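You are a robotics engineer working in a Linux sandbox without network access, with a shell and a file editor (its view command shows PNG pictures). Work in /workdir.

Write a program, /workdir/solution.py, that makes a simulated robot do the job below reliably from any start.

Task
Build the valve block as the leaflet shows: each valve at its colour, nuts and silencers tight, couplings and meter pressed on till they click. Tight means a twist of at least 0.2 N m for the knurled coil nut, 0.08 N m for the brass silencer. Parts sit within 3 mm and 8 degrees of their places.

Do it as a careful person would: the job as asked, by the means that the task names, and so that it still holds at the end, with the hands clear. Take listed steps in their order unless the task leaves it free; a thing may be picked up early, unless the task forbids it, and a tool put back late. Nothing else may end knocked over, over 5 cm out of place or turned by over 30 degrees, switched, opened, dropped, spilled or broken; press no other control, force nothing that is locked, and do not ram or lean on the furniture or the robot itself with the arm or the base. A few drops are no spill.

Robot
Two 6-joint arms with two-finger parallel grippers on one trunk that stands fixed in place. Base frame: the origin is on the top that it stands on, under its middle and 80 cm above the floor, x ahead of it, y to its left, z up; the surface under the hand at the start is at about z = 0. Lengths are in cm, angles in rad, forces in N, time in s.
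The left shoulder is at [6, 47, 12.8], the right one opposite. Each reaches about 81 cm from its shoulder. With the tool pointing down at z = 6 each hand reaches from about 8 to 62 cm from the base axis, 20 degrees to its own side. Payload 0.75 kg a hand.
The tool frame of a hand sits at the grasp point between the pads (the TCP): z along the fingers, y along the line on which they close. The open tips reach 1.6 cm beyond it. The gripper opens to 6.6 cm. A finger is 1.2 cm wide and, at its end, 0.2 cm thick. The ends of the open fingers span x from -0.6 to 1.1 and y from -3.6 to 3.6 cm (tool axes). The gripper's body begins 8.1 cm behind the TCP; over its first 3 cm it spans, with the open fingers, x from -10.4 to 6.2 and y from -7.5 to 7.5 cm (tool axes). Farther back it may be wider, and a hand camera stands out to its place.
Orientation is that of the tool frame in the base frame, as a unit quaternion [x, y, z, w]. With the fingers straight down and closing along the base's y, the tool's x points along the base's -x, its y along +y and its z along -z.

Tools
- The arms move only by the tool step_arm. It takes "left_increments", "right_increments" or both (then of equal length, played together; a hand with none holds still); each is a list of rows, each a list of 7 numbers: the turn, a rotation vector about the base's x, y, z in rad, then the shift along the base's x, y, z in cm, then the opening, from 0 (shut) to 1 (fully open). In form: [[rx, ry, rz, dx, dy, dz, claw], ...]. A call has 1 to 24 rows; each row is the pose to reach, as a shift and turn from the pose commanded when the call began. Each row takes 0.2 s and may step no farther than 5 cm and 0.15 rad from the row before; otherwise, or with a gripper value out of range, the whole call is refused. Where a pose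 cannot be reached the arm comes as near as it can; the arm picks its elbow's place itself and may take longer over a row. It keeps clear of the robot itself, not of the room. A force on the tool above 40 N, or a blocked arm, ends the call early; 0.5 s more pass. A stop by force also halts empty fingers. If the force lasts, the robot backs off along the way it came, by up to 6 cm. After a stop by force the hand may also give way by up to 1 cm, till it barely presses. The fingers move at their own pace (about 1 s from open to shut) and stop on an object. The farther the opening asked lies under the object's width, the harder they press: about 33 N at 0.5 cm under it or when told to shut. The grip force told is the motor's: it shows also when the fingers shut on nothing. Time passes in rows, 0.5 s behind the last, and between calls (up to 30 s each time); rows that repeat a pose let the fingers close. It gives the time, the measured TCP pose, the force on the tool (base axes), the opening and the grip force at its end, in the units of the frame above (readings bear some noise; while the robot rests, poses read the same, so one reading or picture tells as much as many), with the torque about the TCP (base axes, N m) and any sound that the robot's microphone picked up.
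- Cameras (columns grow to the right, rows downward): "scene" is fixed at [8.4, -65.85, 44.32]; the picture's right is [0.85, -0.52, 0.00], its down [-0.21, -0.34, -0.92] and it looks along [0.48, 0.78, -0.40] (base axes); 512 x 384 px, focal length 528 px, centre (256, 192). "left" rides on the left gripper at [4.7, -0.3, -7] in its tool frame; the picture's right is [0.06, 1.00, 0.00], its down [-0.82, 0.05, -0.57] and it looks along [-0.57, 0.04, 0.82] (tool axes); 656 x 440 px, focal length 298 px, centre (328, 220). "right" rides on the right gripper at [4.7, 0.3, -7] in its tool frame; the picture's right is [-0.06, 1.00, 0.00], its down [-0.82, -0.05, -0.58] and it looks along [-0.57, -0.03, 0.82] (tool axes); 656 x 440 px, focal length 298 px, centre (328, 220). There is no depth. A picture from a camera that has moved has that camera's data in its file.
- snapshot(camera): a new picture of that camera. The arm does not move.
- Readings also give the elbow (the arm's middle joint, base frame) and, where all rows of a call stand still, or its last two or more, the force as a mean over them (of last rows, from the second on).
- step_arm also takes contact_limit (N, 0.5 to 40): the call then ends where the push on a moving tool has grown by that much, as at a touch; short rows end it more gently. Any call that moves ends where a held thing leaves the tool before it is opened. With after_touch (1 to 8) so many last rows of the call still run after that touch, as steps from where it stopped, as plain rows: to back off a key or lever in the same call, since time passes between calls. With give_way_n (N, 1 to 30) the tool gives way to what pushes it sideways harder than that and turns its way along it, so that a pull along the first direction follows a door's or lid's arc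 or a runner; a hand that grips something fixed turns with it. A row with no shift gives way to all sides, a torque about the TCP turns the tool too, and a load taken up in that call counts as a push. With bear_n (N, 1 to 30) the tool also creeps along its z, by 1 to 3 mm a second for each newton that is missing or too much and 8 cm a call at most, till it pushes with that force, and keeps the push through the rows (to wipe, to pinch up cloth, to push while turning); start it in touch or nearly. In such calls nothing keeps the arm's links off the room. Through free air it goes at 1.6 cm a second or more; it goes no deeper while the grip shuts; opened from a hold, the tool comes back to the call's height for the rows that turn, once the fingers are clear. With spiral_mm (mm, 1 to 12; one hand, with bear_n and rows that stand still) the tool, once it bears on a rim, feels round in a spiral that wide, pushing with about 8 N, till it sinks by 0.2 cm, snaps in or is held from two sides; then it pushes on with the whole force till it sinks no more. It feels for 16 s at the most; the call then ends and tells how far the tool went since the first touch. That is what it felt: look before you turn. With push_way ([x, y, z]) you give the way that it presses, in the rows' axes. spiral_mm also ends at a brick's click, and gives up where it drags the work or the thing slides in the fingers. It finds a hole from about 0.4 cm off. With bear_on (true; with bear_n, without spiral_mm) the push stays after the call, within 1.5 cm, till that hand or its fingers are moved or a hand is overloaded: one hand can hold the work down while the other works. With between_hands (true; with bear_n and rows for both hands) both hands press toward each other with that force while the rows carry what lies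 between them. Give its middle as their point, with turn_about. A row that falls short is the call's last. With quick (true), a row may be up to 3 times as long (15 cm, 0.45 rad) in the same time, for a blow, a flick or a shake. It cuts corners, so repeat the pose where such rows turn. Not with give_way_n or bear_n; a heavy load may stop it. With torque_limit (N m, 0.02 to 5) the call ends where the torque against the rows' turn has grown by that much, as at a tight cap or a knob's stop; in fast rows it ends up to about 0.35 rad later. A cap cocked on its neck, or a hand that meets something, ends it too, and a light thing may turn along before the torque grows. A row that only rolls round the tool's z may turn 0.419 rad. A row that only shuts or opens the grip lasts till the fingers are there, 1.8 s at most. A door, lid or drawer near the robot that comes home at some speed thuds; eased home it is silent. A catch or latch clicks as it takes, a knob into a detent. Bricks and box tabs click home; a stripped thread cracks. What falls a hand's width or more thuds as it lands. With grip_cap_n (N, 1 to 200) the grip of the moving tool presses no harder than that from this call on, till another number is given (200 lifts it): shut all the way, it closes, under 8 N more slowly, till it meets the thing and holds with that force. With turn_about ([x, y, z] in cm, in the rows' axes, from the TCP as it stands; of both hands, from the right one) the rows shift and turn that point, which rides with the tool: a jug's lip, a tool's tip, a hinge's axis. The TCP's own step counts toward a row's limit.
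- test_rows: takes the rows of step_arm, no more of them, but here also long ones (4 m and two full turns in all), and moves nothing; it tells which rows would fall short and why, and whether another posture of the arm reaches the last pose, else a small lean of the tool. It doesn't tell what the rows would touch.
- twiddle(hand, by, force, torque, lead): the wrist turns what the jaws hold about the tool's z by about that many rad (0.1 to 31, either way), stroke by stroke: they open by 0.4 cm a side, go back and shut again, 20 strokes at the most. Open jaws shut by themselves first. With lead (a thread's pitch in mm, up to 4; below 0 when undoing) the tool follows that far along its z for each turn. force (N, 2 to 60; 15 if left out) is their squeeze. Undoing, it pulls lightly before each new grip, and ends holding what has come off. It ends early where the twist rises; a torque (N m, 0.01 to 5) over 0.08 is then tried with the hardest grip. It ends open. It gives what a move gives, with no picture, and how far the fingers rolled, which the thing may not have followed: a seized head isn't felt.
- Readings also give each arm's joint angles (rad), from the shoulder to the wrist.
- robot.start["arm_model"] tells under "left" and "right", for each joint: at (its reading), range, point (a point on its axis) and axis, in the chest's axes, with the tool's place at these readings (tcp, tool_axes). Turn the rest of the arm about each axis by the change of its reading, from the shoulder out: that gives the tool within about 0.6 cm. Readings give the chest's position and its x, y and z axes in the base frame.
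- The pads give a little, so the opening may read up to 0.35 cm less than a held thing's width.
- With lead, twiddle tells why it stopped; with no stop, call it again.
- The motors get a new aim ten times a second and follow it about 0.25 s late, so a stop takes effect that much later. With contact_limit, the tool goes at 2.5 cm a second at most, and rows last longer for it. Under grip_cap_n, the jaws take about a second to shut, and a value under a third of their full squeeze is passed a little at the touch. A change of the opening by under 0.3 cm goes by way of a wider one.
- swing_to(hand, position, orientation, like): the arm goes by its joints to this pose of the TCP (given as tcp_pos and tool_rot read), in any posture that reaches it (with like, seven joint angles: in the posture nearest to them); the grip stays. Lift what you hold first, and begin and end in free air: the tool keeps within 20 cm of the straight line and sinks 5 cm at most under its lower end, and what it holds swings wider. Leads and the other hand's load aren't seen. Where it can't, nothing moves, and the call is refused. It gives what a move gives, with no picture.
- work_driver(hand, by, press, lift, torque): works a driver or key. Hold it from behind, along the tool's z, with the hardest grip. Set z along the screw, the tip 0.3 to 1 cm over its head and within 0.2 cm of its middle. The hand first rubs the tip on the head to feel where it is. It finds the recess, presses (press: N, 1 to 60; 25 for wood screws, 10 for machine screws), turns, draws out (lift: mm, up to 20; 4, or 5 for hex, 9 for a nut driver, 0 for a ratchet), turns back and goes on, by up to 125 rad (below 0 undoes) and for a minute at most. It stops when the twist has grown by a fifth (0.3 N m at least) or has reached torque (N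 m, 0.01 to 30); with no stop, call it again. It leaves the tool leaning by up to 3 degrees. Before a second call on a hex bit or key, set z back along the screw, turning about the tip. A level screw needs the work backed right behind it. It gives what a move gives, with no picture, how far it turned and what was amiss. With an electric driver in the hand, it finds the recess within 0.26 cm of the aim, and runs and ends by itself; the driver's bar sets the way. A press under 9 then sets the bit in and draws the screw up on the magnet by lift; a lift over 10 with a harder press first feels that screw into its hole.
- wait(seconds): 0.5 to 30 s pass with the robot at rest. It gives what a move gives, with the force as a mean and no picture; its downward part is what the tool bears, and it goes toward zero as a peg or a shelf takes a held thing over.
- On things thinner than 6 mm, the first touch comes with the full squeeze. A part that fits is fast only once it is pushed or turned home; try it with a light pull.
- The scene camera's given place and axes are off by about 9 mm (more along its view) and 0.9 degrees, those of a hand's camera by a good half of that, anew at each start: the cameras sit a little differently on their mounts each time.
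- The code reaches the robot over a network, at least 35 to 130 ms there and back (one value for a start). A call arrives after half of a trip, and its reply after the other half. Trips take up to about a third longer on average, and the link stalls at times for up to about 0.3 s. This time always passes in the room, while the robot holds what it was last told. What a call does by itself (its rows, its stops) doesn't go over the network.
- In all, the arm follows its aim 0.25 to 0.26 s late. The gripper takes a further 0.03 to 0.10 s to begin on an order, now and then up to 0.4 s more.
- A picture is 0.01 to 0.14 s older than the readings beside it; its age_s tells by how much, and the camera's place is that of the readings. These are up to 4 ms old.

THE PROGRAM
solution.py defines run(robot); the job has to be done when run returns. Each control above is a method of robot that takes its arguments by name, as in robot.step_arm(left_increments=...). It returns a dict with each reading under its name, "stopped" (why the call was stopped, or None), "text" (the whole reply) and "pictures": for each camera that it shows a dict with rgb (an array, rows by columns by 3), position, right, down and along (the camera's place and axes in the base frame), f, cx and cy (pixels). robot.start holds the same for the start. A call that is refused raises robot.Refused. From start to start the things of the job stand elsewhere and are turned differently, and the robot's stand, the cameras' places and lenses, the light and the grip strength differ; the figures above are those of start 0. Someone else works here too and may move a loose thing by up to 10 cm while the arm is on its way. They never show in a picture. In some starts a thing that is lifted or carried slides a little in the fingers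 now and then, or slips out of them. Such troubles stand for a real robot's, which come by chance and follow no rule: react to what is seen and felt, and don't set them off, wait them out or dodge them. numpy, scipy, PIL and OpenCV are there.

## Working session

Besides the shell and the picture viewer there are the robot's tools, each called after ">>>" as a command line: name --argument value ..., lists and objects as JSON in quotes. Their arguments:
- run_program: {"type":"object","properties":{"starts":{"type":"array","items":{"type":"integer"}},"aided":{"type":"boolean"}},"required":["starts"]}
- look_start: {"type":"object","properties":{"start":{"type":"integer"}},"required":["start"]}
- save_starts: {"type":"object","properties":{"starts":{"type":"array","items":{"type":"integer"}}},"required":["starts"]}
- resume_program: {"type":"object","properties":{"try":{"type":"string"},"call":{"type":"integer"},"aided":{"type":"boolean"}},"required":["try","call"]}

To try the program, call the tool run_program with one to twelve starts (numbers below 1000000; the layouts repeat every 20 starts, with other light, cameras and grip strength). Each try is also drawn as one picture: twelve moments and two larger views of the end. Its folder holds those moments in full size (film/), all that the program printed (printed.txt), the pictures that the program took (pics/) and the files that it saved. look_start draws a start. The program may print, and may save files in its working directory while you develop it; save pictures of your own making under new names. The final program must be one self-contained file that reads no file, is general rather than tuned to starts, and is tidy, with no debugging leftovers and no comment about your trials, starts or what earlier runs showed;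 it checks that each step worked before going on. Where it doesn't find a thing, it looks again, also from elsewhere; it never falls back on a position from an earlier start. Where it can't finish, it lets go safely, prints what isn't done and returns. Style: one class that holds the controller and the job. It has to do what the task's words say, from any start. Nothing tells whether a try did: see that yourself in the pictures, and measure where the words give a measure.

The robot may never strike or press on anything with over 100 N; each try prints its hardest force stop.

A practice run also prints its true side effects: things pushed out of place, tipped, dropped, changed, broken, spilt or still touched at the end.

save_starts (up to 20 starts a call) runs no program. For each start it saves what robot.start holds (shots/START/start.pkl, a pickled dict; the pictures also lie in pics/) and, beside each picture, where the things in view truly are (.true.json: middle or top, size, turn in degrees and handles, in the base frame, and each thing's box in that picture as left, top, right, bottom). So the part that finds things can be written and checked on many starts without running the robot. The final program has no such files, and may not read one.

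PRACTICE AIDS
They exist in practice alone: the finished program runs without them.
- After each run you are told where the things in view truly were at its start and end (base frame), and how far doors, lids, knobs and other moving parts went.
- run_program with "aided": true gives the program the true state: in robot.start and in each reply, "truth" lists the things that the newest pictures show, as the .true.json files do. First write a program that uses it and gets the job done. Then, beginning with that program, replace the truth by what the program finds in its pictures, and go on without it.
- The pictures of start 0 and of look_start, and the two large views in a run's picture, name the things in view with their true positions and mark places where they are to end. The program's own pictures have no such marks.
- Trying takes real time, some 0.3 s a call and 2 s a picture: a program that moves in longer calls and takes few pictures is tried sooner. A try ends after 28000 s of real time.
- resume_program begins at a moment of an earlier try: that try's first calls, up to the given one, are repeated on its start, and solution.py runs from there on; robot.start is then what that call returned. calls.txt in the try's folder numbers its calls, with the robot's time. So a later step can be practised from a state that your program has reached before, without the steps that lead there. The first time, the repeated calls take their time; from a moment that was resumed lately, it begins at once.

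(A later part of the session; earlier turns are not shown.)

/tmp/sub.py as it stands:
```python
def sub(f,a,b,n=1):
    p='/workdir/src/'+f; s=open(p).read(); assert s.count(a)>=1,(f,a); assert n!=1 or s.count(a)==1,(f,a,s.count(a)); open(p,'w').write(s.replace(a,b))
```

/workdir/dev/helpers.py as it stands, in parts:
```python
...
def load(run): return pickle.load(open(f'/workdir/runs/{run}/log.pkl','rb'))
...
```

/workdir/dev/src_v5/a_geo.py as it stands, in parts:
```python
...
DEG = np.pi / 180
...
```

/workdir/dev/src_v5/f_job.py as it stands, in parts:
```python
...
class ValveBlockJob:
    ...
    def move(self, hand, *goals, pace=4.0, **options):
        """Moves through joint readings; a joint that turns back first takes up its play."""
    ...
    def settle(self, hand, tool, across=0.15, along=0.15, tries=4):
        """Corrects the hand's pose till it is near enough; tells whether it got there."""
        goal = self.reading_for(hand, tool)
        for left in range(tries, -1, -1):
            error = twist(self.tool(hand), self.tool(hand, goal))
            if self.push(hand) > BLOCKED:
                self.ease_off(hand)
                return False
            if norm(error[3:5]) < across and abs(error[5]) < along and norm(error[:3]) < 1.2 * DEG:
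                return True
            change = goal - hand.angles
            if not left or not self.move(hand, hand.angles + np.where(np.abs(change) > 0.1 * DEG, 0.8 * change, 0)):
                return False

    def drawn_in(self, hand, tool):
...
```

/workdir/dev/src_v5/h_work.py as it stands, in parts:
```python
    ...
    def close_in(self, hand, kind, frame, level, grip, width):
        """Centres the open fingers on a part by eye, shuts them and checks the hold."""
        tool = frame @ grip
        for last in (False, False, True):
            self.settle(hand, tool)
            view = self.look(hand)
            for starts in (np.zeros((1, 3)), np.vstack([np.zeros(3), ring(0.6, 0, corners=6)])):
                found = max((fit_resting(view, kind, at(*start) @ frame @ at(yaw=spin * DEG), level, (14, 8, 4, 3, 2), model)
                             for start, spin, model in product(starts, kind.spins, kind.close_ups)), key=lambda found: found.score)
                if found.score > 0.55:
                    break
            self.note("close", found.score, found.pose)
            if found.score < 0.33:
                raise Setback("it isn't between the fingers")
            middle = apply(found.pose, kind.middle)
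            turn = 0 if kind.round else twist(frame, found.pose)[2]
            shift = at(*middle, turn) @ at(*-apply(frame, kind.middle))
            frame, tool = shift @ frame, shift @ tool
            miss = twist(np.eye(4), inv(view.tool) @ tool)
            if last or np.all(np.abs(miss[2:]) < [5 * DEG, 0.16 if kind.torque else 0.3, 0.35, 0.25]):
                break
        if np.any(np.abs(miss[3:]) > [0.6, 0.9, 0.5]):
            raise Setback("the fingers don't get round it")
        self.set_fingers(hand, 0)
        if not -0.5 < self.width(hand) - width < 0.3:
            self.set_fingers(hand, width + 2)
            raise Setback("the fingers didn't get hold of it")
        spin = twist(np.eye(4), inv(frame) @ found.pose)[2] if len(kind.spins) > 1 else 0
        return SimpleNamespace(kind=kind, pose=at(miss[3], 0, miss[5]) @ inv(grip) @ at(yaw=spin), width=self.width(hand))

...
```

```bash
cd /workdir; cat src/g_stock.py; cat dev/wrap.py; cat mk.sh
```

```text
    # ------------------------------------------------------------ the loose parts

    def levels_at(self, point):
        """The heights on which a part at this place may rest."""
        levels, on_bench = [], apply(inv(self.base @ self.bench), point)
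        for surface in (BLOCK, RACK, MAT, BOARD, TABLE):
            distance = outside(surface, point if surface is BLOCK else on_bench)
            if distance < 1:
                levels.append(surface[4])
            if distance < -1.9:
                return levels

    def middle_of(self, part):
        return apply(self.base @ part.place, part.kind.middle)

    def is_taken(self, point, parts):
        return any(norm((self.middle_of(part) - point)[:2]) < 0.5 + part.kind.width / 2 for part in parts)

    def sight_part(self, view, kind, near, radius, others=(), thorough=True):
        """The best fit of a kind within a radius of a place, or None."""
        fits = [identify(view, kind, spot, self.levels_at(spot), thorough)
                for spot in spots([view], kind, self.scene, near, [2 * radius + 6] * 2)
                if norm((spot - near)[:2]) < radius and not self.is_taken(spot, others)]
        return max(fits, key=lambda found: found.merit, default=None)

    def part_from(self, kind, found):
        """A loose part from its fit. One that is nearly upright is taken to stand, unless it may lean on an edge."""
        frame = found.pose
        if kind is COIL or kind is GASKET:
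            frame = max(frame, frame @ pose((np.pi, 0, 0), 2 * kind.middle), key=lambda either: either[2, 2])
        middle = apply(frame, kind.middle)
        on_edge = len(self.levels_at(middle)) > 1
        stands = tilt_of(frame) < (6 if on_edge else 19) * DEG
        if stands:
            frame = at(*middle[:2], found.level, 0 if kind is METER else yaw_of(frame))
        return SimpleNamespace(kind=kind, place=inv(self.base) @ frame, level=found.level, stands=stands, merit=found.merit)

    def clear_views(self, views, spot):
        """The views that show a spot whole, the nearest first."""
        bodies = [shape.planes for shape in self.scene if shape.planes is not None]
        views = [view for view in views if len(in_sight(view, spot + ring(1.7, 0, corners=8))) == 8
                 and not any(behind(planes, view.camera[:3, 3], spot[None])[0] for planes in bodies)]
        return sorted(views, key=lambda view: norm(view.camera[:3, 3] - spot) ** 2 / (view.camera[2, 3] - spot[2]))

    def missing(self, kind):
        return sum(seat.kind is kind for seat in self.seats) - sum(part.kind is kind for part in self.loose)

    def take_stock(self, views):
        """Lists the loose parts that the views show."""
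        for view in views:
            self.frame_view(view)
        self.loose = []
        kinds = {seat.kind.name: seat.kind for seat in self.seats}.values()
        area = apply(self.base, (35, 0, 0)), (58, 112)
        candidates = [(kind, spot, self.clear_views(views, spot)) for kind in kinds
                      for spot in spots(views, kind, self.scene, *area)
                      if outside(BOARD, apply(inv(self.base @ self.bench), spot)) < 5 or abs(spot[1]) < 40
                      if not self.is_taken(spot, [other for other in self.ruled_out if other.kind is kind])]
        for rank, thorough, least in ((0, False, 0.6), (0, True, 0.52), (1, True, 0.52), (2, True, 0.35)):
            fits = [(kind, self.sight_part(view, kind, spot, 1.8, thorough=thorough)) for kind, spot, clear in candidates
                    if self.missing(kind) and not self.is_taken(spot, self.loose)
                    for view in (clear[rank:rank + 1] if least > 0.5 else clear[:rank + 1])]
            parts = [self.part_from(kind, found) for kind, found in fits if found and found.merit > least]
            for part in sorted(parts, key=lambda part: -part.merit):
                if self.missing(part.kind) and not self.is_taken(self.middle_of(part), self.loose):
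                    self.loose.append(part)

    def search(self, kind):
        """Looks over the bench, and then from other places, till no part of a kind is missing."""
        views = []
        for stations in SURVEYS:
            for hand in sorted(self.hands, key=lambda hand: hand.parked):
                hand.opening = FULL_OPENING
                views += self.survey(hand, stations)
            for view in views[::-1]:
                self.frame_view(view)
                if self.follow_manifold(view, search=True):
                    break
            self.take_stock(views)
            if not self.missing(kind):
                return

    def choose(self, seat):
        """The loose part that is handiest for a seat."""
        if self.missing(seat.kind):
            self.search(seat.kind)
        shoulders = [apply(self.base, hand.arm.points[1]) for hand in self.hands_for(seat)]
        parts = [part for part in self.loose if part.kind is seat.kind]
        if not parts:
            raise Setback("it isn't in sight")
        return min(parts, key=lambda part: (part.level != BLOCK[4], norm(shoulders - self.middle_of(part), axis=1).min()))

    def look_again(self, hand, part):
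        """Fixes a part's pose from close by, or from above if it has been moved."""
        others = [other for other in self.loose if other is not part]
        middle = self.middle_of(part)
        found = self.sight_part(self.look(hand), part.kind, middle, 2.8, others)
        for yaw in (0, -60):
            if not found or found.merit < 0.34:
                hand.opening = FULL_OPENING
                found = self.sight_part(self.view_of(hand, middle, yaw, 10, 0, 26), part.kind, middle, 13, others)
        if not found or found.merit < 0.34:
            self.ruled_out.append(part)
            self.loose = others
            raise Setback("it is no longer where it was seen")
        vars(part).update(vars(self.part_from(part.kind, found)))

    # ------------------------------------------------------------ planning

    def obstacles(self, near, without=None):
        """The manifold and the loose parts round a place, as one solid."""
        model = self.scene + [shape for part in self.loose if part is not without
                              for shape in placed(part.kind.model, self.base @ part.place)]
        return solid([shape for shape in model if shape is model[0] or norm((shape.points.mean(0) - near)[:2]) < 17])

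    def ground(self, margin=0.0):
        """The mat, the board and the table as one solid, widened by a margin."""
        surfaces = np.array([MAT, BOARD, TABLE]) + np.array([-1, 1, -1, 1, 0]) * margin
        return solid(placed([box(*surface, -9) for surface in surfaces], self.base @ self.bench))

    def strain(self, hand, tool):
        """A cost that grows toward the end of the arm's reach and with an unusual yaw of the hand."""
        distance = stretch(hand.arm, inv(self.base) @ tool)
        yaw = np.arctan2(-tool[0, 1], tool[1, 1])
        return 0.15 * max(0, distance - 55) + 0.25 * abs(wrapped(yaw + 0.3 * hand.side)) if distance < REACH else np.inf

    @staticmethod
    def crowding(room):
        """A cost for the room that is left beside the hand."""
        return 4 * max(0, 0.9 - room) ** 2 if room > -0.1 else np.inf

    @staticmethod
    def grip_on(kind, spin=0.0, pitch=0.0):
        """The tool's pose in the axes of a part that it holds. A threaded part is held on the wrist's axis."""
        ahead = 0.05 if kind.torque else 0.3
        return pointing(UP * (kind.tips + TIPS - PADS), spin, pitch) @ at(-ahead, 0, -PADS)

    def hands_for(self, seat):
        """The hands that reach a seat."""
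        tool = inv(self.base) @ at(*seat.place[:2], seat.peg + 0.6) @ self.grip_on(seat.kind)
        hands = sorted(self.hands, key=lambda hand: stretch(hand.arm, tool))
        return hands[:1] + [hand for hand in hands[1:] if stretch(hand.arm, tool) < max(EASY_REACH, stretch(hands[0].arm, tool) + 0.3)]

    def plan_seating(self, hand, seat, grip):
        """The cost of putting a part on its seat with this grip, and the part's pose there."""
        around = solid([shape for shape in self.scene if norm((shape.points.mean(0) - seat.place)[:2]) > 2])
        spin = np.arctan2(-grip[0, 1], grip[1, 1])
        best = np.inf, None
        for yaw in [0] if seat.kind.keyed else np.array([0, 30, -30, 60, -60, 90, -90]) * DEG - spin:
            goal = at(*seat.place, yaw)
            tool, hover = goal @ grip, at(*seat.place[:2], seat.peg + 0.4, yaw) @ grip
            cost = 0.5 * abs(wrapped(yaw + spin))
            if cost < best[0] and self.angles_for(hand, hover) is not None and self.angles_for(hand, tool) is not None:
                cost += self.crowding(gap(gripper(seat.kind.width + 1), raised(tool, 0.9 - min(0.9, seat.kind.tips)), around) + 0.3)
                best = min(best, (cost, goal), key=lambda option: option[0])
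        return best

    def plan_grip(self, part, seat):
        """The best hand and grip for a loose part, and whether that grip takes it straight to its seat."""
        kind, frame, able = part.kind, self.base @ part.place, self.hands_for(seat)
        level_spin = 0 if part.stands else np.arctan2(frame[2, 1], frame[2, 0])
        spins = np.arange(0, 360, 15) * DEG + level_spin if kind.round else np.arange(4) * np.pi / 2
        options = []
        for spin, pitch in product(spins, np.arange(-150, 151, 10)):
            grip = self.grip_on(kind, spin, pitch * DEG)
            tool, lengthwise = frame @ grip, not kind.round and abs(np.sin(spin)) > 0.5
            if tool[2, 2] > -np.cos(48 * DEG) or abs(tool[2, 1]) > np.sin(26 * DEG):
                continue
            for hand in self.hands:
                direct = part.stands and pitch == 0 and not lengthwise and any(hand is other for other in able)
                cost = self.strain(hand, tool @ at(z=-STANDOFF)) + self.strain(hand, tool) + 2 * abs(tool[2, 1])
                cost += (0 if direct else 3) + 0.04 * abs(pitch) + 0.6 * (pitch < 0) + 3 * lengthwise
                if not hand.parked and norm(self.tool(hand)[:3, 3] - tool[:3, 3]) < 10:
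                    cost += min(0.6, norm(twist(self.tool(hand), tool)[:3]))
                for miss in (twist(self.base @ other, tool) for other in self.failed_grips):
                    cost += 1.5 * (norm(miss[3:]) < 2 and norm(miss[:3]) < 28 * DEG)
                options.append(SimpleNamespace(cost=cost, hand=hand, grip=grip, direct=direct,
                                               width=kind.width + 1.1 * lengthwise))
        around, ground, ledges = self.obstacles(frame[:3, 3], part), self.ground(), self.ground(0.7)
        best, seatings = SimpleNamespace(cost=np.inf), {}
        for plan in sorted(options, key=lambda option: option.cost):
            if plan.cost >= best.cost:
                break
            plan.opening = min(plan.width + 2, FULL_OPENING)
            shape = gripper(plan.opening)
            too_deep = max(0, 0.05 - gap(shape, frame @ plan.grip, ground))
            plan.grip = plan.grip @ at(z=-too_deep)
            tool = frame @ plan.grip
            if too_deep > 0.45 or gap(shape, tool, ground) < -0.05:
                continue
            plan.room = gap(shape, tool, around)
            plan.cost += self.crowding(plan.room) + 2 * too_deep
            plan.cost += 2 * (-0.05 - gap(shape, tool, ledges)).clip(0)
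            if plan.cost >= best.cost or any(self.angles_for(plan.hand, tool @ at(z=-back)) is None for back in (0, STANDOFF)):
                continue
            if plan.direct:
                key = (plan.hand.name, kind.keyed and plan.grip.tobytes())
                if key not in seatings:
                    seatings[key] = self.plan_seating(plan.hand, seat, plan.grip)[0]
                plan.direct = seatings[key] < np.inf
                plan.cost += min(seatings[key], 3)
            if plan.cost < best.cost:
                best = plan
        if best.cost == np.inf:
            raise Setback("no hand can get at it")
        return best

    def free_spots(self, kind, margin):
        """Places on the mat, or else on the table, where a part can be put down, each with a cost."""
        x, y = np.mgrid[-19:14:0.5, -28:28.1:1.5].reshape(2, -1)
        on_bench = np.c_[x, y, np.where(x < BOARD[0], TABLE[4], MAT[4])]
        points = apply(self.base @ self.bench, on_bench)
        edge = np.where(x < BOARD[0], outside(BOARD, on_bench) - 2.5, -outside(MAT, on_bench))
        block = np.minimum(outside(BLOCK, points), outside(RACK, on_bench)) - kind.width / 2
        others = np.min([np.full(len(x), 9.0)] + [norm((points - self.middle_of(part))[:, :2], axis=1) - part.kind.width / 2
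                                                  for part in self.loose + self.ruled_out], 0) - kind.width / 2
        costs = 2 * (x < BOARD[0]) + 0.7 * sum((want + margin - room).clip(0) for want, room in ((2, edge), (1.2, block), (3, others)))
        usable = (edge > 1.3) & (block > 0.8) & (others > 1.2) & (apply(inv(self.base), points)[:, 0] > 14)
        return points[usable], costs[usable]

    def plan_rest(self, hand, seat):
        """The pose in which to put the held part down: upright if that can be, and in reach for its seat."""
        kind, held, taker = hand.held.kind, hand.held.pose, self.hands_for(seat)[0]
        lean = np.arctan2(-held[0, 2], -held[2, 2])
        pitches = {np.clip(lean, low * DEG, high * DEG) for low, high in ((-36, 53), (-30, 47), (-20, 35), (-8, 20))}
        stances = [(pitch, 2 * abs(lean - pitch) / kind.steady) for pitch in pitches if abs(lean - pitch) <= kind.steady]
        stances += [(pitch, 12) for pitch in lean + np.array([-1, 1]) * np.pi / 2 if -38 * DEG < pitch < 54 * DEG]
        points, costs = self.free_spots(kind, 0 if abs(lean) < 45 * DEG else 1.2)
        for other, height in ((taker, 9), (hand, 7)):
            reaches = norm(apply(inv(self.base), points) + UP * (height - WRIST[2]) - other.arm.points[1], axis=1)
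            costs = costs + 0.08 * (reaches - 50).clip(0) + 1.5 * (reaches - EASY_REACH).clip(0)
        spread = [index for rank, index in enumerate(np.argsort(costs)[:240]) if rank < 6 or rank % 8 == 0]
        options = []
        for (pitch, effort), yaw in product(stances, np.arange(-180, 180, 15) * DEG):
            turn = pointing((0, 0, 0), yaw, pitch) @ held
            turn = at(*-turn[:2, 3], -foot_of(kind, turn)) @ turn
            for index in spread:
                frame = at(*points[index]) @ turn
                cost = costs[index] + effort + self.strain(hand, raised(frame @ inv(held), 4))
                options.append((cost + 2 * kind.keyed * abs(yaw_of(frame)), frame))
        ground, shape, best = self.ground(), gripper(round(hand.held.width + 1.6, 1)), (np.inf, None)
        for cost, frame in sorted(options, key=lambda option: option[0]):
            if cost >= best[0]:
                break
            drop = foot_of(kind, frame) - self.lowest(hand, frame @ inv(held))
            tool = raised(frame @ inv(held), min(drop, 0.7))
            if gap(shape, tool, ground) > -0.2 and all(self.angles_for(hand, raised(tool, up)) is not None for up in (0, 4)):
                around = self.obstacles(frame[:3, 3])
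                cost += self.crowding(min(gap(shape, tool, around), gap(kind.solid, frame, around) + 0.2))
                best = min(best, (cost, frame), key=lambda option: option[0])
        if best[1] is None:
            raise Setback("there is no free spot for it")
        return best[1]


# ================================================================ development wrapper
import pickle, time, traceback, os
np.set_printoptions(precision=2, suppress=True, linewidth=220)
ALL_KINDS = {k.name: k for k in [GASKET, *VALVES.values(), COIL, NUT, COUPLING, SILENCER, METER]}
class Pk(pickle.Pickler):
    def persistent_id(p, o):
        if isinstance(o, SimpleNamespace) and any(o is k for k in ALL_KINDS.values()): return ('kind', o.name)
        if isinstance(o, Shape): return ('shape', tuple(o))
        if isinstance(o, Seat): return ('seat', o.kind.name, o.place)
class Up(pickle.Unpickler):
    def persistent_load(p, i):
        return ALL_KINDS[i[1]] if i[0] == 'kind' else Shape(*i[1]) if i[0] == 'shape' else next(s for s in SEATS if s.kind.name == i[1] and s.place == i[2])
class Proxy:
    def __init__(p, robot): p.robot = robot; p.start = robot.start; p.Refused = robot.Refused; p.n = 0; p.last = robot.start; p.t = 0
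    def __getattr__(p, name):
        def f(**k):
            p.n += 1
            if p.t > STOP_AT + 150: raise SystemExit
            r = getattr(p.robot, name)(**k); p.last = r; p.t = r.get('t', p.t); return r
        return f
def brief(o):
    if isinstance(o, np.ndarray):
        if o.shape == (4, 4):
            f = o @ pose((0, np.pi, 0)) if o[2, 2] < -.5 else o
            return f"<{o[0,3]:.2f} {o[1,3]:.2f} {o[2,3]:.2f} y{yaw_of(f)/DEG:.0f} t{tilt_of(f)/DEG:.1f}>"
        return str(o) if o.size < 7 else f'arr{o.shape}'
    if isinstance(o, Seat): return f'{o.kind.name}@{o.place}'
    if isinstance(o, (float, np.floating)): return f'{o:.2f}'
    if isinstance(o, (tuple, list)): return '(' + ', '.join(map(brief, o[:6])) + (')' if len(o) < 7 else f', ..{len(o)})')
    if isinstance(o, SimpleNamespace):
        if hasattr(o, 'name'): return o.name
        if hasattr(o, 'image'): return f'view{getattr(o, "n", "")}'
        return '{' + ' '.join(f'{k}={brief(v)}' for k, v in vars(o).items() if k not in ('edges', 'information')) + '}'
    return str(o)
class Dev(ValveBlockJob):
    def __init__(s, robot, resume=None):
        s.out = open('trace.txt', 'w', buffering=1); s.depth = 0; s.log = []; s.stack = []; robot = Proxy(robot)
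        super().__init__(robot) if not resume else None
        s.summary = []; job = JOBS.get(int(os.getcwd().split('start')[-1]))
        if job and not resume: s.seats = [SEATS[i] for i in job]
        if resume:
            d = Up(open(resume, 'rb')).load(); robot.n = d.pop('n'); vars(s).update(d); s.robot = robot; s.resumed = True
    def say(s, *a): print(f'{s.robot.n:4d} {s.robot.t:6.1f} ' + ' ' * s.depth + ' '.join(map(str, a)), file=s.out)
    def note(s, *a): s.say('  note', *map(brief, a))
    def checkpoint(s, name):
        d = {k: v for k, v in vars(s).items() if k not in ('robot', 'out', 'log', 'depth', 'stack')}
        d['reply'] = {k: v for k, v in s.reply.items() if k != 'pictures'}; d['n'] = s.robot.n
        Pk(open(name + '.pkl', 'wb')).dump(d); s.say('CHECKPOINT', name, s.robot.n)
    def calibrate(s):
        return [] if getattr(s, 'resumed', False) else super().calibrate()
    def take_stock(s, views):
        if not views: return
        seats = s.seats
        if not s.summary and not s.loose: s.seats = list(SEATS)
        super().take_stock(views); s.seats = seats
        for p in s.loose: s.say('   stock', p.kind.name, brief(s.base @ p.place), brief(p.merit), p.level)
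    def fill(s, seat):
        s.checkpoint(f'c{SEATS.index(seat)}'); s.save()
        if s.robot.t > STOP_AT: return False
        t, n = s.robot.t, s.robot.n
        try: ok = super().fill(seat)
        except Exception:
            ok = False; print(traceback.format_exc()[-500:]); s.say(traceback.format_exc()); s.let_go(seat, True)
        s.summary.append(f"{seat.kind.name[:3]}{s.robot.t - t:.0f}{'' if ok else 'FAIL'}")
        return True
    def step(s, hand, rows, **o):
        try: return super().step(hand, rows, **o)
        finally:
            r = s.reply; n = hand.name
            extra = [l for l in r['text'].split('\n') if not l.startswith(('left', 'right', 'chest', 't:', 'stopped'))]
            s.say('step', n[0], len(rows), o or '', brief(s.tool(hand)), 'F', r[n + '_ft_force'], 'Mz', r[n + '_moment'][2], 'w', r[n + '_grip_width'], 'q6 %.2f/%.2f' % (hand.angles[5], hand.aim[5]), r['stopped'] or '', extra or '')
    def look(s, hand):
        v = super().look(hand); v.n = s.robot.n
        T = s.robot.last.get('truth')
        s.log.append(dict(n=v.n, hand=hand.name, focal=v.focal, centre=v.centre, angles=v.angles, width=v.width, tool=v.tool, camera=v.camera, eye=hand.camera, white=hand.white, base=s.base.copy(), truth=T, tag='/'.join(s.stack[-2:]), left=len(s.seats), held=hand.held and (hand.held.kind.name, hand.held.pose)))
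        return v
    def watch(s, hand, search=False, pushed=False):
        b = s.base.copy(); t = s.tool(hand); r = super().watch(hand, search, pushed); P = s.held_pose(hand)
        s.say('  held', brief(hand.held.pose), 'part at', brief(P), 'drift', (s.tool(hand) - t)[:3, 3], s.true(hand.held.kind, P)); return r
    def true(s, kind, P):
        c = apply(inv(s.base) @ P, kind.middle); key = {'nut': 'nut', 'coil': 'solenoid coil'}.get(kind.name, kind.name)
        T = [t for t in s.robot.last.get('truth') or [] if key in t['name']]
        if not T: return ''
        t = min(T, key=lambda t: norm(t['centre'] - c)); return f"TRUE {t['centre']} y{t['yaw']} t{t['tilt']} foot {t['foot_top_z'][0] - 4.5:.2f}"
    def missing(s, kind): return max(0, super().missing(kind))
    def choose(s, seat):
        part = super().choose(seat)
        return min((p for p in s.loose if p.kind is seat.kind), key=lambda p: (p.stands, p is not part)) if JOBS and not any(p.merit == 1 for p in s.loose if p.kind is seat.kind) else part
    def save(s):
        pickle.dump(dict(views=s.log, start={k: v for k, v in s.robot.start.items() if k != 'pictures'}), open('views.pkl', 'wb'))
def traced(name):
    inner = getattr(Dev, name)
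    def f(s, *a, **k):
        s.say('>', name, *map(brief, a)); s.depth += 1; s.stack.append(name); t = time.process_time()
        try:
            r = inner(s, *a, **k); t = time.process_time() - t
            if r is not None: s.say('=', name, brief(r), f'[{t:.1f}s]' if t > 1 else '')
            return r
        except Exception as e: s.say('!', name, repr(e)); raise
        finally: s.depth -= 1; s.stack.pop()
    setattr(Dev, name, f)
for _n in TRACED:
    if hasattr(Dev, _n): traced(_n)
def run(robot):
    s = Dev(robot, RESUME)
    import builtins, resource
    said = {}
    def quiet(*a):
        s.say('PRINT', *a)
        if not str(a[0]).endswith('fitted'): said.setdefault(str(a[0])[:60], []).append(s.robot.n)
    globals()['print'] = lambda *a, **k: builtins.print(*a, **k) if k else quiet(*a)
    try: s.run()
    except SystemExit: builtins.print('CUT OFF')
    except Exception: traceback.print_exc(); s.say(traceback.format_exc())
    finally: s.save(); builtins.print(*(f'{k} {v[:3]}x{len(v)};' for k, v in said.items())); builtins.print(' '.join(s.summary), 'cpu', round(time.process_time()), 'MB', resource.getrusage(0).ru_maxrss // 1024)
#!/bin/bash
# usage: mk.sh [resume.pkl] [stop_at]
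cd /workdir
{ cat src/*.py
  echo; echo "RESUME = $( [ -n "$1" ] && [ "$1" != - ] && echo "'/workdir/runs/$1.pkl'" || echo None )"
  echo "STOP_AT = ${2:-2400}"; echo "JOBS = ${JOBS:-dict()}"
  echo "TRACED = 'calibrate take_stock search choose look_again sight_part plan_grip plan_rest close_in pick watch release put_down refind_manifold align start_on_peg feel_for_peg slide_home press_home regrip wind_back tighten is_stuck screw_home inspect return_to bring fill let_go park'.split()"
  cat dev/wrap.py; } > solution.py
python -c "import ast;ast.parse(open('/workdir/solution.py').read())"
```

```bash
cd /workdir; cat src/d_models.py
```

```text
# ---------------------------------------------------------------- the things of the job

TIPS, PADS = 1.55, 1.0   # where the fingers end and where they hold, along the tool's z
FULL_OPENING = 6.6


def corners_of(model):
    return np.vstack([shape.points for shape in model])


def box(x0, x1, y0, y1, z0, z1, **looks):
    return body(rectangle(x0, x1, y0, y1, z0), rectangle(x0, x1, y0, y1, z1), **looks)


def cylinder(radius, z0, z1, x=0.0, y=0.0, corners=28, **looks):
    return body(ring(radius, z0, x, y, corners), ring(radius, z1, x, y, corners), **looks)


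def bore(radius, height, x=0.0, tint="dark"):
    """Both mouths of a hole that runs through a part."""
    return [face(ring(radius, height, x), tint), face(ring(radius, 0, x)[::-1], tint)]


def fingers(width):
    """The two fingers in tool axes."""
    wedge = [[0.89, -0.01, 1.53], [-0.1, -0.01, 1.53], [0.89, 0.16, 1.53], [-0.1, 0.16, 1.53],
             [-2.53, 0.68, -5.07], [2.57, 0.68, -5.07], [2.18, 3.17, -5.07], [-0.73, 3.17, -5.07]]
    knuckle = [ring(0.8, y, 2.27, -4.97, 12)[:, [0, 2, 1]] for y in (0.4, 2.9)]
    root = [[x, y, z] for x, z in ((2.6, -5), (-2.4, -4.6), (2.6, -6), (-2.4, -7)) for y in (0.6, 3.6)]
    return [body((np.array(points) + [0, width / 2, 0]) * [1, side, 1], tint="dark", weight=weight)
            for side in (-1, 1) for points, weight in ((wedge, 1), (np.vstack(knuckle), 0), (root, 0))]


def solid(model, extra=np.zeros((0, 3))):
    """The bodies of a model, merged for measuring gaps."""
    bodies = [shape for shape in model if shape.planes is not None]
    return SimpleNamespace(points=np.vstack([corners_of(bodies), extra]), planes=np.vstack([shape.planes for shape in bodies]),
                           firsts=np.cumsum([0] + [len(shape.planes) for shape in bodies[:-1]]))


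@cache
def gripper(width):
    """Fingers, camera and housing as a solid in tool axes."""
    model = fingers(width)
    edges = [np.linspace(wedge.points[:4], wedge.points[[5, 4, 6, 7]], 10).reshape(-1, 3) for wedge in model[::3]]
    edges += [np.linspace((x, -7.5, -8.1), (x, 7.5, -8.1), 8) for x in (-10.4, 6.2)]
    camera = placed([box(-2.1, 2.1, -2.1, 2.1, -2.3, 0)], pose((0, -35 * DEG, 0), (4.7, 0, -7)))
    return solid(model + camera + [box(-10.4, 6.2, -7.5, 7.5, -11.1, -8.1)], np.vstack(edges))


def gap(moving, frame, fixed):
    """About how far a solid at this pose is from another; below zero where they overlap."""
    def distance(points, other):
        return np.maximum.reduceat(other.planes[:, :3] @ points.T + other.planes[:, 3:], other.firsts).min()

    return min(distance(apply(frame, moving.points), fixed), distance(apply(inv(frame), fixed.points), moving))


def plate(height, tint):
    """The shape that gaskets and valves share; x points to the dowel hole."""
    corners = [(1.7, 1.25), (-1.7, 1.25), (-1.7, -1.25), (1.7, -1.25)]
    rim = np.vstack([ring(0.35, 0, x, y, 16)[np.arange(4 * k, 4 * k + 5) % 16] for k, (x, y) in enumerate(corners)])
    return [body(rim, rim + UP * height, tint=tint), *bore(0.425, height), *bore(0.27, height, 1.36)]


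def valve(tint):
    button = body(*(ring(0.4, x, 0.9)[:, ::-1] for x in (-2.05, -2.3)), tint="dark", weight=0.3)
    return plate(2.6, tint) + [button]


def kind_of(name, hue, model, width, tips, steady, torque=0.0, pitch=0.0, **marks):
    """A kind of part.

    The finger tips hold it at `tips` above its foot. Let go at a tilt of up to `steady` degrees, it drops
    back on its foot. A threaded part has the torque that makes it tight and the pitch of its thread.
    Brass in the hand's shadow has too little colour, so close-ups also try a model that takes any edge.
    """
    corners = corners_of(model)
    marks = {"round": True, "keyed": False, "clicks": False, "spins": (0,), **marks}
    close_ups = [model] + [[shape._replace(tint="any") for shape in model]] * (hue == "brass")
    return SimpleNamespace(name=name, hue=hue, model=model, close_ups=close_ups, width=width, tips=tips, steady=steady * DEG,
                           torque=torque, pitch=pitch, corners=corners, middle=UP * corners[:, 2].max() / 2, solid=solid(model),
                           painted=corners_of([shape for shape in model if shape.tint == hue] or model), **marks)


COLOUR_PLACES = {"blue": 6.0, "red": -6.0, "yellow": 0.0}
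GASKET = kind_of("gasket", "green", plate(0.6, "green"), 3.2, -0.15, 50, round=False, keyed=True)
VALVES = {tint: kind_of(tint + " valve", tint, valve(tint), 3.2, 0.9, 35, round=False, keyed=True) for tint in COLOUR_PLACES}
COIL = kind_of("coil", "grey", [cylinder(1.49, 0.03, 2.57), face(ring(1.47, 2.58), weight=0.3),
                                face(ring(1.47, 0.02)[::-1], weight=0.3), *bore(0.425, 2.58)], 3.0, 0.9, 42)
NUT = kind_of("nut", "grey", [cylinder(1.28, 0.48, 1.44, weight=0.5), cylinder(0.79, 0, 0.48, weight=0.5),
                              face(ring(1.265, 1.45)), face(ring(1.27, 0.48)[::-1], weight=0.3),
                              face(ring(0.76, 0)[::-1], weight=0.5), *bore(0.425, 1.45, tint="any")],
              2.6, 0.45, 42, torque=0.2, pitch=0.125)
COUPLING = kind_of("coupling", "blue", [cylinder(0.79, 1.5, 2.57, tint="blue"), cylinder(0.75, 0, 1.5, weight=0.2),
                                        *bore(0.29, 2.58)], 1.55, 1.0, 20, clicks=True)
SILENCER = kind_of("silencer", "brass", [body(ring(0.83, 0.9), ring(0.635, 2.8), ring(0.54, 2.95), tint="brass"),
                                         cylinder(0.93, 0, 0.9, corners=6, tint="brass"),
                                         face(ring(0.93, 0.9, corners=6), weight=0.3)],
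                   1.6, 1.2, 22, torque=0.08, pitch=0.09, spins=(0, 20, 40))
METER = kind_of("meter", "grey", [cylinder(1.98, 1.4, 3.28, tint="dark"), cylinder(0.95, 0, 1.4, tint="brass", weight=0.5),
                                  face(ring(1.83, 3.29), "light", 2)], 3.95, 1.7, 15, keyed=True, clicks=True)

# The leaflet's steps in their order: the kind, the place of its foot, and the top of the peg that it goes over.
STUD_TOP, DOWEL_TOP, NIPPLE_TOP, PORT_TOP = 7.02, 1.16, 1.42, 0.81
Seat = namedtuple("Seat", "kind place peg")
SEATS = [*(Seat(GASKET, (0, y, 0), STUD_TOP) for y in COLOUR_PLACES.values()),
         *(Seat(VALVES[tint], (0, y, 0.6), STUD_TOP) for tint, y in COLOUR_PLACES.items()),
         *(Seat(COIL, (0, y, 3.2), STUD_TOP) for y in COLOUR_PLACES.values()),
         *(Seat(NUT, (0, y, 5.8), STUD_TOP) for y in COLOUR_PLACES.values()),
         *(Seat(COUPLING, (-4.6, y, 0.3), NIPPLE_TOP) for y in COLOUR_PLACES.values()),
         *(Seat(SILENCER, (x, -11.8, 0), PORT_TOP) for x in (1.1, -4.1)),
         Seat(METER, (-1.5, 11.8, 0.3), NIPPLE_TOP)]

# What parts may rest on, as x0, x1, y0, y1 and the height of the top.
BLOCK, RACK = (-5.98, 2.98, -13.94, 13.94, 0), (9.8, 14.4, 9.5, 29.5, -1.5)
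MAT, BOARD, TABLE = (-10.5, 15.5, -30, 30, -2.2), (-11.2, 32, -70, 41, -3.1), (-99, 99, -99, 99, -4.5)
MARK_X = -2.8


def outside(surface, points):
    x, y = np.transpose(points)[:2]
    return np.max([surface[0] - x, x - surface[1], surface[2] - y, y - surface[3]], 0)


def manifold():
    """The base of the valve block. Its frame, on the top face at the middle stud, is the job's frame."""
    model = [box(*BLOCK, -2.12, weight=0.05), face(rectangle(*BLOCK), weight=0.2)]
    for tint, y in COLOUR_PLACES.items():
        model += [face(rectangle(MARK_X - 0.25, MARK_X + 0.25, y - 1.5, y + 1.5, 0.01), tint),
                  face(rectangle(-1.93, -0.39, y - 2.1, y + 2.1, -6.01)[:, ::-1], tint),
                  body(ring(0.39, 0, 0, y), ring(0.39, STUD_TOP - 0.1, 0, y), ring(0.29, STUD_TOP, 0, y), weight=0.5),
                  cylinder(0.24, 0, DOWEL_TOP, 1.4, y, weight=0.5)]
    for kind, (x, y, _), peg in SEATS:
        if kind.clicks:
            model += [cylinder(0.69, 0, 0.3, x, y, 6, tint="brass"),
                      body(ring(0.32, 0.3, x, y), ring(0.32, 1.21, x, y), ring(0.21, peg, x, y), tint="brass")]
        elif kind is SILENCER:
            model.append(cylinder(0.385, 0, peg, x, y, tint="brass"))
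    return model
```

```bash
cd /workdir; grep -n "slide off\|didn't get hold\|PRINT" runs/019_start409/trace.txt | head -20; for r in runs/019_start4*; do echo -n "$r: "; grep "= close_in" $r/trace.txt | grep silencer | sed 's/.*pose=<\([-0-9.]*\) .*/\1/' | tr '\n' ' '; echo; done
```

```text
286:  86  114.2 PRINT coupling fitted
399: 155  214.6  PRINT silencer: it slipped out of the fingers
459: 197  267.9  PRINT silencer: it slipped out of the fingers
525: 239  329.6 PRINT silencer fitted
529: 241  336.6 PRINT The valve block is built.
runs/019_start400: 0.00 0.08 0.02 0.11 0.08 -0.02 0.04 
runs/019_start401: 0.18 0.06 0.10 0.02 
runs/019_start402: -0.08 -0.01 0.05 0.02 
runs/019_start403: 0.04 0.02 0.02 0.04 0.07 0.04 
runs/019_start404: 0.14 0.11 0.07 0.03 
runs/019_start407: 0.12 0.06 0.10 0.01 
runs/019_start409: -0.06 -0.02 0.15 -0.02 -0.25 -0.08 -0.16 0.12 0.02 
runs/019_start412: -0.00 0.02 0.01 0.15 
runs/019_start414: -0.02 0.09 0.12 0.13 
runs/019_start416: -0.07 0.09 -0.03 0.12 
runs/019_start417: 0.14 -0.03 0.06 0.09 
runs/019_start418: 0.00 0.21 0.03 0.06 
```

```bash
cd /workdir; cat src/e_find.py
```

```text
# ---------------------------------------------------------------- finding things

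def colour_map(image, tint):
    """How surely each pixel has a colour, from 0 to 1."""
    red, green, blue = np.moveaxis(image / (image.sum(2, keepdims=True) + 30), 2, 0)
    excess = {"red": (red - green - 0.15) / 0.1, "yellow": (np.minimum(red, green) - blue - 0.14) / 0.1,
              "blue": (blue - red - 0.1) / 0.1, "green": (green - red - 0.08) / 0.08}
    return excess[tint].clip(0, 1)


def find_manifold(view, camera, model):
    """Fits the manifold wherever a red, a yellow and a blue patch lie in a row, as its marks do."""
    patches = {}
    for tint in COLOUR_PLACES:
        pixels = (colour_map(view.image, tint) > 0.4) & ~view.hidden
        _, _, sizes, middles = cv2.connectedComponentsWithStats(pixels.astype(np.uint8))
        patches[tint] = middles[(sizes[:, 4] > 20) & (sizes[:, 4] < 2500)]
    guesses = []
    for ends in ((red, blue) for red in patches["red"] for blue in patches["blue"]):
        rays = np.c_[(ends - view.centre) / view.focal, np.ones(2)] @ camera[:3, :3].T
        rays /= -rays[:, 2:]
        row = rays[1] - rays[0]
        middle = camera[:3, 3] + rays.mean(0) * (COLOUR_PLACES["blue"] - COLOUR_PLACES["red"]) / norm(row)
        gaps = norm(patches["yellow"] - project(view, apply(inv(camera), middle)), axis=1)
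        if -2 < middle[2] < 10 and np.any(gaps < 0.12 * norm(ends[1] - ends[0])):
            marks = at(*middle, np.arctan2(row[1], row[0]) - np.pi / 2)
            guesses += [marks @ pose((0, lean, 0)) @ offset
                        for offset in (at(-MARK_X), at(6, 0, 1.1)) for lean in (0, -4 * DEG, 4 * DEG)]
    best, least = None, 0.64
    for guess in guesses:
        found = fit([(view, inv(camera), view.hidden)], model, guess, [0.1] * 3 + [3] * 3, (14, 8, 4, 2))
        if found.score > least and found.count > 200:
            best, least = found.pose, found.score
        if least > 0.75:
            break
    return best


def track_manifold(view, model):
    """Fits the manifold near the place where a view is expected to show it."""
    def from_start(start):
        found = fit([(view, inv(view.camera), view.hidden)], model, start, [1 * DEG] * 3 + [0.5] * 3, (12, 6, 3, 2))
        found.score *= found.count > 120
        return found

    found = from_start(np.eye(4))
    if found.count > 80 and (found.score < 0.64 or norm(found.pose[:2, 3]) > 0.4):
        found = max(found, *(from_start(at(*start)) for start in ring(0.9, 0, corners=8)), key=lambda other: other.score)
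    return found.pose if found.score > 0.55 else None


HUES = {"grey": (0, 0, 0.075), "green": (-0.21, 0.147, 0.16), "red": (0.45, 0.027, 0.25),
        "yellow": (0.092, 0.343, 0.15), "blue": (-0.17, -0.23, 0.22), "brass": (0.15, 0.17, 0.09),
        "bench": (0.058, 0.072, 0.075)}


def in_sight(view, points):
    """The pixels of those points that a view shows."""
    seen = apply(inv(view.camera), points)
    pixels = project(view, seen).round().astype(int)
    pixels = pixels[(seen[:, 2] > 1) & np.all((pixels >= 0) & (pixels < view.image.shape[1::-1]), 1)]
    return pixels[~view.hidden[pixels[:, 1], pixels[:, 0]]]


def colours_at(view, points):
    columns, rows = in_sight(view, points).T
    return view.image[rows, columns]


def likeness(view, hue, pixels):
    """How surely these pixels have a hue, from 0 to 1."""
    colours = cv2.remap(view.image, pixels.astype(np.float32), None, cv2.INTER_LINEAR) / view.hand.white
    shares = -np.diff(colours, axis=2) / (colours.sum(2, keepdims=True) + 15)
    return np.clip(2.2 * (1 - np.hypot(*(shares[..., k] - HUES[hue][k] for k in (0, 1))) / HUES[hue][2]), 0, 1)


def sampled(picture, pixels):
    return cv2.remap(picture.astype(np.float32), pixels, None, cv2.INTER_NEAREST)


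def roughness(view):
    """How surely there are edges round each pixel, from 0 to 1."""
    brightness = np.log(view.image.mean(2) + 20)
    return (np.abs(cv2.Laplacian(cv2.GaussianBlur(brightness, (0, 0), 1), -1)) * 120 - 0.5).clip(0, 1)


def spots(views, kind, scene, middle, size):
    """The places where the views show a patch of a kind's hue and size, best first.

    On the grey top of the manifold, a grey part shows by its edges instead.
    """
    cell, sums, corners = 0.2, 0, kind.painted
    grid = np.dstack(np.meshgrid(*(np.arange(-side / 2, side / 2, cell) + mid for side, mid in zip(size, middle))))
    floor = np.where(outside(BLOCK, grid).T < 0, BLOCK[4], MAT[4]) - 0.3
    grid = np.dstack([grid, floor + (corners[:, 2].max() + corners[:, 2].mean()) / 2]).astype(np.float32)
    for view in views:
        seen = cv2.transform(grid, inv(view.camera)[:3])
        pixels = project(view, seen).astype(np.float32)
        known = [shape for shape in scene if kind.hue in ("grey", shape.tint)]
        clear, sure = ~silhouette(view, known, inv(view.camera), 4), likeness(view, kind.hue, pixels)
        if kind.hue == "grey":
            top = cv2.erode(silhouette(view, scene[1:2], inv(view.camera)).astype(np.uint8), np.ones((9, 9))) > 0
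            top &= ~silhouette(view, scene[2:], inv(view.camera), 5)
            clear, sure = clear | top, np.where(sampled(top, pixels), sampled(roughness(view), pixels), sure)
        weight = sampled(clear & ~view.hidden, pixels) / np.sum(seen ** 2, 2) ** 3
        sums = sums + np.array([sure * weight, weight])
    share = sums[0] / np.maximum(sums[1], 1e-20)
    radius = norm(corners[:, :2], axis=1).max() / cell
    response = cv2.GaussianBlur(share, (0, 0), 0.6 * radius) - cv2.GaussianBlur(share, (0, 0), 1.5 * radius)
    peaks = (response == cv2.dilate(response, np.ones((2 * int(radius) + 1,) * 2))) & (response > 0.22)
    return grid[peaks][np.argsort(-response[peaks])].astype(float)


def attitudes(kind):
    """The turns in which a kind may lie: first the likely ones, then the rest."""
    def turned(count, *tilts):
        return [at(yaw=yaw) @ pose(np.array(tilt) * DEG) for tilt in tilts for yaw in np.arange(count) * 2 * np.pi / count]

    if not kind.round:
        return turned(24, (0, 0, 0)), turned(20, (90, 0, 0), (-90, 0, 0), (0, 90, 0), (0, -90, 0))
    standing = [at(yaw=yaw * DEG) for yaw in kind.spins]
    return standing, turned(8, (0, 22, 0)) + turned(20, (0, 50, 0), (0, 90, 0)) + turned(1, (0, 180, 0))


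def foot_of(kind, frame):
    return apply(frame, kind.corners)[:, 2].min()


def rested(view, kind, frame, level):
    """Slides a part along the line of sight till it rests on a level."""
    ray = apply(frame, kind.middle) - view.camera[:3, 3]
    return at(*ray * (level - foot_of(kind, frame)) / ray[2]) @ frame


def snapped(view, kind, frame, span):
    """Shifts a part across the picture, by up to span, to where it meets the most edges; gives their share too."""
    seen = inv(view.camera) @ frame
    edges = outline(view, kind.model, seen, view.hidden)
    if len(edges.points) < 12:
        return 0.0, frame
    scale = view.focal / apply(seen, kind.middle)[2]
    shifts = np.mgrid[-span:span:11j, -span:span:11j].reshape(2, -1).T
    pixels = project(view, apply(seen, edges.points[::2]))[:, None] + shifts * scale
    inner, outer = (cv2.remap(view.image, (pixels + side * edges.normals[::2, None]).astype(np.float32), None,
                              cv2.INTER_LINEAR, borderMode=cv2.BORDER_REPLICATE) for side in (-1.5, 1.5))
    strength = edge_strength(inner - outer, edges.tints[::2]).clip(0)
    shares = edges.weights[::2] @ (strength / (strength + 12)) / edges.weights[::2].sum()
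    return shares.max(), at(*view.camera[:3, :2] @ shifts[shares.argmax()]) @ frame


def collar_on_top(view, seen):
    """How clearly a nut shows a step on the face that should be its plain top; seen is its pose in the camera."""
    if seen[:3, 2] @ seen[:3, 3] > -0.45 * norm(seen[:3, 3]):
        return 0
    pixels = project(view, apply(seen, [ring(radius, 1.45) for radius in np.linspace(0.65, 1.1, 6)])).astype(np.float32)
    brightness = np.log(cv2.remap(view.image, pixels, None, cv2.INTER_LINEAR).mean(2) + 20)
    return max(0, np.quantile(np.ptp(brightness, axis=0) * sampled(~view.hidden, pixels).all(0), 0.7) - 0.14)


def merit_of(view, kind, found):
    """Rates a fit by its edges, and by the kind's hue lying inside its outline and not round it."""
    seen = inv(view.camera) @ found.pose
    scale = view.focal / apply(seen, kind.middle)[2]
    steps = np.arange(-36, 37) * scale / 10
    pixels = (np.dstack(np.meshgrid(steps, steps)) + project(view, apply(seen, kind.middle))).astype(np.float32)
    patch = SimpleNamespace(image=pixels, focal=view.focal * 10 / scale, centre=(view.centre - pixels[0, 0]) * 10 / scale)
    clear = sampled(~view.hidden, pixels)
    hue = likeness(view, kind.hue, pixels) * clear
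    inside = silhouette(patch, [face(kind.painted)], seen)
    around = silhouette(patch, kind.model, seen, 5) & ~silhouette(patch, kind.model, seen, 1)
    filled = hue[inside].sum() / (clear[inside].sum() + 1)
    spilt = 0.04 if kind.hue == "grey" and found.level == BLOCK[4] else hue[around].sum() / (hue[inside].sum() + 1)
    return found.score * min(1, 0.2 + filled) / (1 + 5 * spilt + 4 * found.inverted)


def fit_resting(view, kind, guess, level, reaches, model=None):
    """Fits a part that rests on a level."""
    guess = rested(view, kind, guess, level)
    found = fit([(view, inv(view.camera), view.hidden)], model or kind.model, guess, [0.06, 0.06, 0.2, 0.3, 0.3, 0.006],
                reaches, axes=pose(guess[:3, :3].T, kind.middle))
    found.level = level
    found.inverted = collar_on_top(view, inv(view.camera) @ found.pose) if kind is NUT else 0
    found.merit = merit_of(view, kind, found)
    return found


def identify(view, kind, spot, levels, thorough=True):
    """The best fit of a kind at a spot. Other attitudes are tried where the upright one leaves doubt."""
    reach = round(view.focal / norm(spot - view.camera[:3, 3]) * 0.15) + 2
    patch = at(z=-(kind.painted[:, 2].max() + kind.painted[:, 2].min()) / 2)

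    def best_of(guesses, span, keep):
        starts = [(*snapped(view, kind, rested(view, kind, guess, level), span), level) for guess, level in guesses]
        starts = sorted(starts, key=lambda start: -start[0])[:keep]
        fits = [fit_resting(view, kind, guess, level, (reach, 3)) for _, guess, level in starts]
        fits += [fit_resting(view, kind, found.pose @ pose((np.pi, 0, 0), UP * 1.92), found.level, (reach, 3))
                 for found in fits if found.inverted > 0.05]
        fits.sort(key=lambda found: -found.merit)
        return max((fit_resting(view, kind, found.pose, found.level, (3, 2)) for found in fits[:3]),
                   key=lambda found: found.merit)

    def polished(best):
        for _ in range(3):
            middle = at(*apply(best.pose, kind.middle))
            nudges = [pose(step * 13 * DEG) for step in np.r_[np.eye(3), -np.eye(3), np.zeros((1, 3))]]
            other = best_of([(middle @ nudge @ inv(middle) @ best.pose, level) for nudge in nudges for level in levels], 0.3, 5)
            if other.merit < best.merit + 0.02:
                break
            best = other
        return best

    likely, unlikely = ([(at(*spot) @ turn @ patch, level) for turn in turns for level in levels] for turns in attitudes(kind))
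    best = best_of(likely, 0.45, 6)
    if thorough and best.merit < 0.85:
        best = polished(best)
    if thorough and best.merit < 0.7:
        other = polished(best_of(unlikely, 0.6, 12))
        if other.merit > best.merit + 0.04:
            best = other
    return best
```

```bash
cd /workdir; sed -n 368,400p runs/019_start409/trace.txt | cut -c1-220
```

```text
 131  184.2    step r 6  <0.99 -11.98 4.91 y-109 t0.8> F [-0.3, 0.9, -5.8] Mz 0.01 w 3.03 q6 2.85/2.85  
 132  187.7    step r 14 {'torque_limit': 0.25} <1.07 -11.70 5.22 y-143 t0.6> F [3.8, 6.0, -2.3] Mz 0.0 w 3.03 q6 -2.85/-2.85  
 132  187.7    > regrip right silencer@(1.1, -11.8, 0) <1.10 -11.80 0.18 y0 t0.0>
 133  189.1     step r 4  <1.14 -11.73 3.01 y-143 t0.5> F [0.5, 2.5, 3.0] Mz -0.01 w 3.03 q6 -2.86/-2.86  
 133  189.1     > close_in right silencer <1.10 -11.80 0.18 y0 t0.0> 0.18 <-0.04 -0.03 2.75 y-143 t0.0> 1.60
 135  189.1        note close 0.85 <1.30 -11.62 0.18 y12 t0.9>
 136  190.7      step r 1  <1.12 -11.74 2.92 y-143 t0.3> F [0.0, 0.7, 4.7] Mz 0.01 w 1.41 q6 -2.86/-2.86  
 136  190.7      = close_in {kind=silencer pose=<-0.02 0.00 2.81 y-155 t0.0> width=1.41} 
 137  196.1   step r 24 {'torque_limit': 0.084} <1.12 -11.76 2.85 y-109 t0.3> F [-2.7, -2.9, 3.3] Mz 0.1 w 1.41 q6 2.83/2.85  
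 137  196.1   > tighten right 0.08
 138  197.7    step r 5  <1.11 -11.78 2.85 y-112 t0.2> F [1.4, 2.0, 6.2] Mz 0.11 w 1.41 q6 2.89/2.91  
 139  199.3    step r 5  <1.12 -11.77 2.84 y-116 t0.3> F [0.0, -2.3, 3.8] Mz 0.11 w 1.41 q6 2.95/2.97  
 139  199.3    = tighten 0.07 
 139  199.3   > wind_back right silencer@(1.1, -11.8, 0) 0.10
 140  200.3    step r 1  <1.14 -11.83 2.83 y-117 t0.3> F [-1.5, -0.9, 1.7] Mz 0.02 w 3.03 q6 2.97/2.97  
 141  202.1    step r 6  <0.98 -11.95 5.06 y-117 t0.5> F [0.8, -0.1, -5.1] Mz -0.04 w 3.03 q6 2.97/2.97  
 142  205.7    step r 15 {'torque_limit': 0.25} <1.11 -11.85 5.36 y-144 t0.2> F [4.3, 7.0, -1.2] Mz 0.03 w 3.03 q6 -2.84/-2.85  
 142  205.7    > regrip right silencer@(1.1, -11.8, 0) <1.10 -11.80 0.10 y0 t0.0>
 143  206.6     step r 1  <1.20 -11.69 5.05 y-144 t0.4> F [0.8, -0.1, 3.0] Mz -0.04 w 3.03 q6 -2.84/-2.84  
 144  208.0     step r 4  <0.95 -11.91 2.74 y-144 t0.4> F [1.8, 2.3, 3.5] Mz -0.02 w 3.03 q6 -2.84/-2.84  
 144  208.0     > close_in right silencer <1.10 -11.80 0.10 y0 t0.0> 0.10 <-0.04 -0.03 2.75 y-144 t0.0> 1.60
 146  208.0        note close 0.83 <1.26 -11.64 0.10 y-3 t0.9>
 147  209.1      step r 1  <0.89 -12.00 2.44 y-143 t0.6> F [-5.1, -8.2, -0.1] Mz -0.01 w 3.03 q6 -2.84/-2.85  
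 148  209.9      step r 1  <1.14 -11.73 2.86 y-143 t0.5> F [-5.1, -8.2, -0.9] Mz 0.03 w 3.03 q6 -2.85/-2.85  
 150  209.9        note close 0.84 <1.29 -11.64 0.10 y-3 t0.9>
 151  211.1      step r 1  <1.27 -11.59 2.87 y-144 t0.2> F [3.0, 5.6, -1.3] Mz 0.03 w 3.03 q6 -2.84/-2.84  
 153  211.1        note close 0.82 <1.28 -11.63 0.10 y58 t0.8>
 154  212.7      step r 1  <1.30 -11.62 2.88 y-144 t0.3> F [1.2, 2.3, 0.2] Mz -0.02 w 1.41 q6 -2.84/-2.84  
 154  212.7      = close_in {kind=silencer pose=<-0.25 -0.00 2.78 y159 t0.0> width=1.41} 
 155  214.6   step r 24 {'torque_limit': 0.084} <2.12 -11.93 3.03 y174 t0.5> F [-0.9, 0.2, 0.9] Mz -0.04 w 0.0 q6 -2.11/-2.11 stopped in row 5 (right hand): the held thing left the tool; the commanded pose is now the mea
 155  214.6   ! screw_home Setback('it slipped out of the fingers')
 155  214.6  PRINT silencer: it slipped out of the fingers
 155  214.6  > let_go silencer@(1.1, -11.8, 0) True
```

```bash
cd /workdir; ls runs/019_start409/pics | sed -n 1,400p | grep json | awk -F_ '$1>=143 && $1<=156' | while read f; do python - <<E
import json
d=json.load(open('runs/019_start409/pics/$f')); print('$f', d.get('position'), d.get('age_s'))
E
done; sed -n 143,157p runs/019_start409/calls.txt | cut -c1-260
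```

```text
149_right.json [34.18, -8.19, 14.57] 0.033
150_right.json [34.18, -8.2, 14.57] 0.043
143 206.6 s step_arm
144 208.0 s step_arm
145 208.1 s snapshot
146 208.2 s snapshot
147 209.1 s step_arm
148 209.9 s step_arm
149 210.0 s snapshot
150 210.2 s snapshot
151 211.1 s step_arm
152 211.2 s snapshot
153 211.3 s snapshot
154 212.7 s step_arm
155 214.6 s step_arm
156 216.0 s step_arm
157 218.2 s step_arm
```

```bash
cd /workdir; cat /tmp/sub.py; python - <<'E'
exec(open('/tmp/sub.py').read())
sub('src/h_work.py', "        for last in (False, False, True):\n            self.settle(hand, tool)", "        for _ in range(5 if kind.torque else 3):\n            self.settle(hand, tool)")
sub('src/h_work.py', "            if last or np.all(np.abs(miss[2:]) < [5 * DEG, 0.16 if kind.torque else 0.3, 0.35, 0.25]):\n                break\n        if np.any(np.abs(miss[3:]) > [0.6, 0.9, 0.5]):",
 "            if np.all(np.abs(miss[2:]) < [5 * DEG, 0.15 if kind.torque else 0.3, 0.35, 0.25]):\n                break\n        if np.any(np.abs(miss[3:]) > [0.25 if kind.torque else 0.6, 0.9, 0.5]):")
sub('src/g_stock.py', "ahead = 0.05 if kind.torque else 0.3", "ahead = 0.08 if kind.torque else 0.3")
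sub('src/f_job.py', """            change = goal - hand.angles
            if not left or not self.move(hand, hand.angles + np.where(np.abs(change) > 0.1 * DEG, 0.8 * change, 0)):
                return False""", """            change = goal - hand.angles
            nearer = hand.angles + np.where(np.abs(change) > 0.1 * DEG, 0.8 * change, 0)
            if not left or not self.move(hand, nearer, nearer):
                return False""")
E
grep -n "nearer" src/f_job.py; python tools/lint.py | grep -E "no attr|no call|never used"; ./mk.sh - 1900
```

```text
def sub(f,a,b,n=1):
    p='/workdir/src/'+f; s=open(p).read(); assert s.count(a)>=1,(f,a); assert n!=1 or s.count(a)==1,(f,a,s.count(a)); open(p,'w').write(s.replace(a,b))
Traceback (most recent call last):
  File "<stdin>", line 2, in <module>
  File "<string>", line 2, in sub
FileNotFoundError: [Errno 2] No such file or directory: '/workdir/src/src/h_work.py'
```

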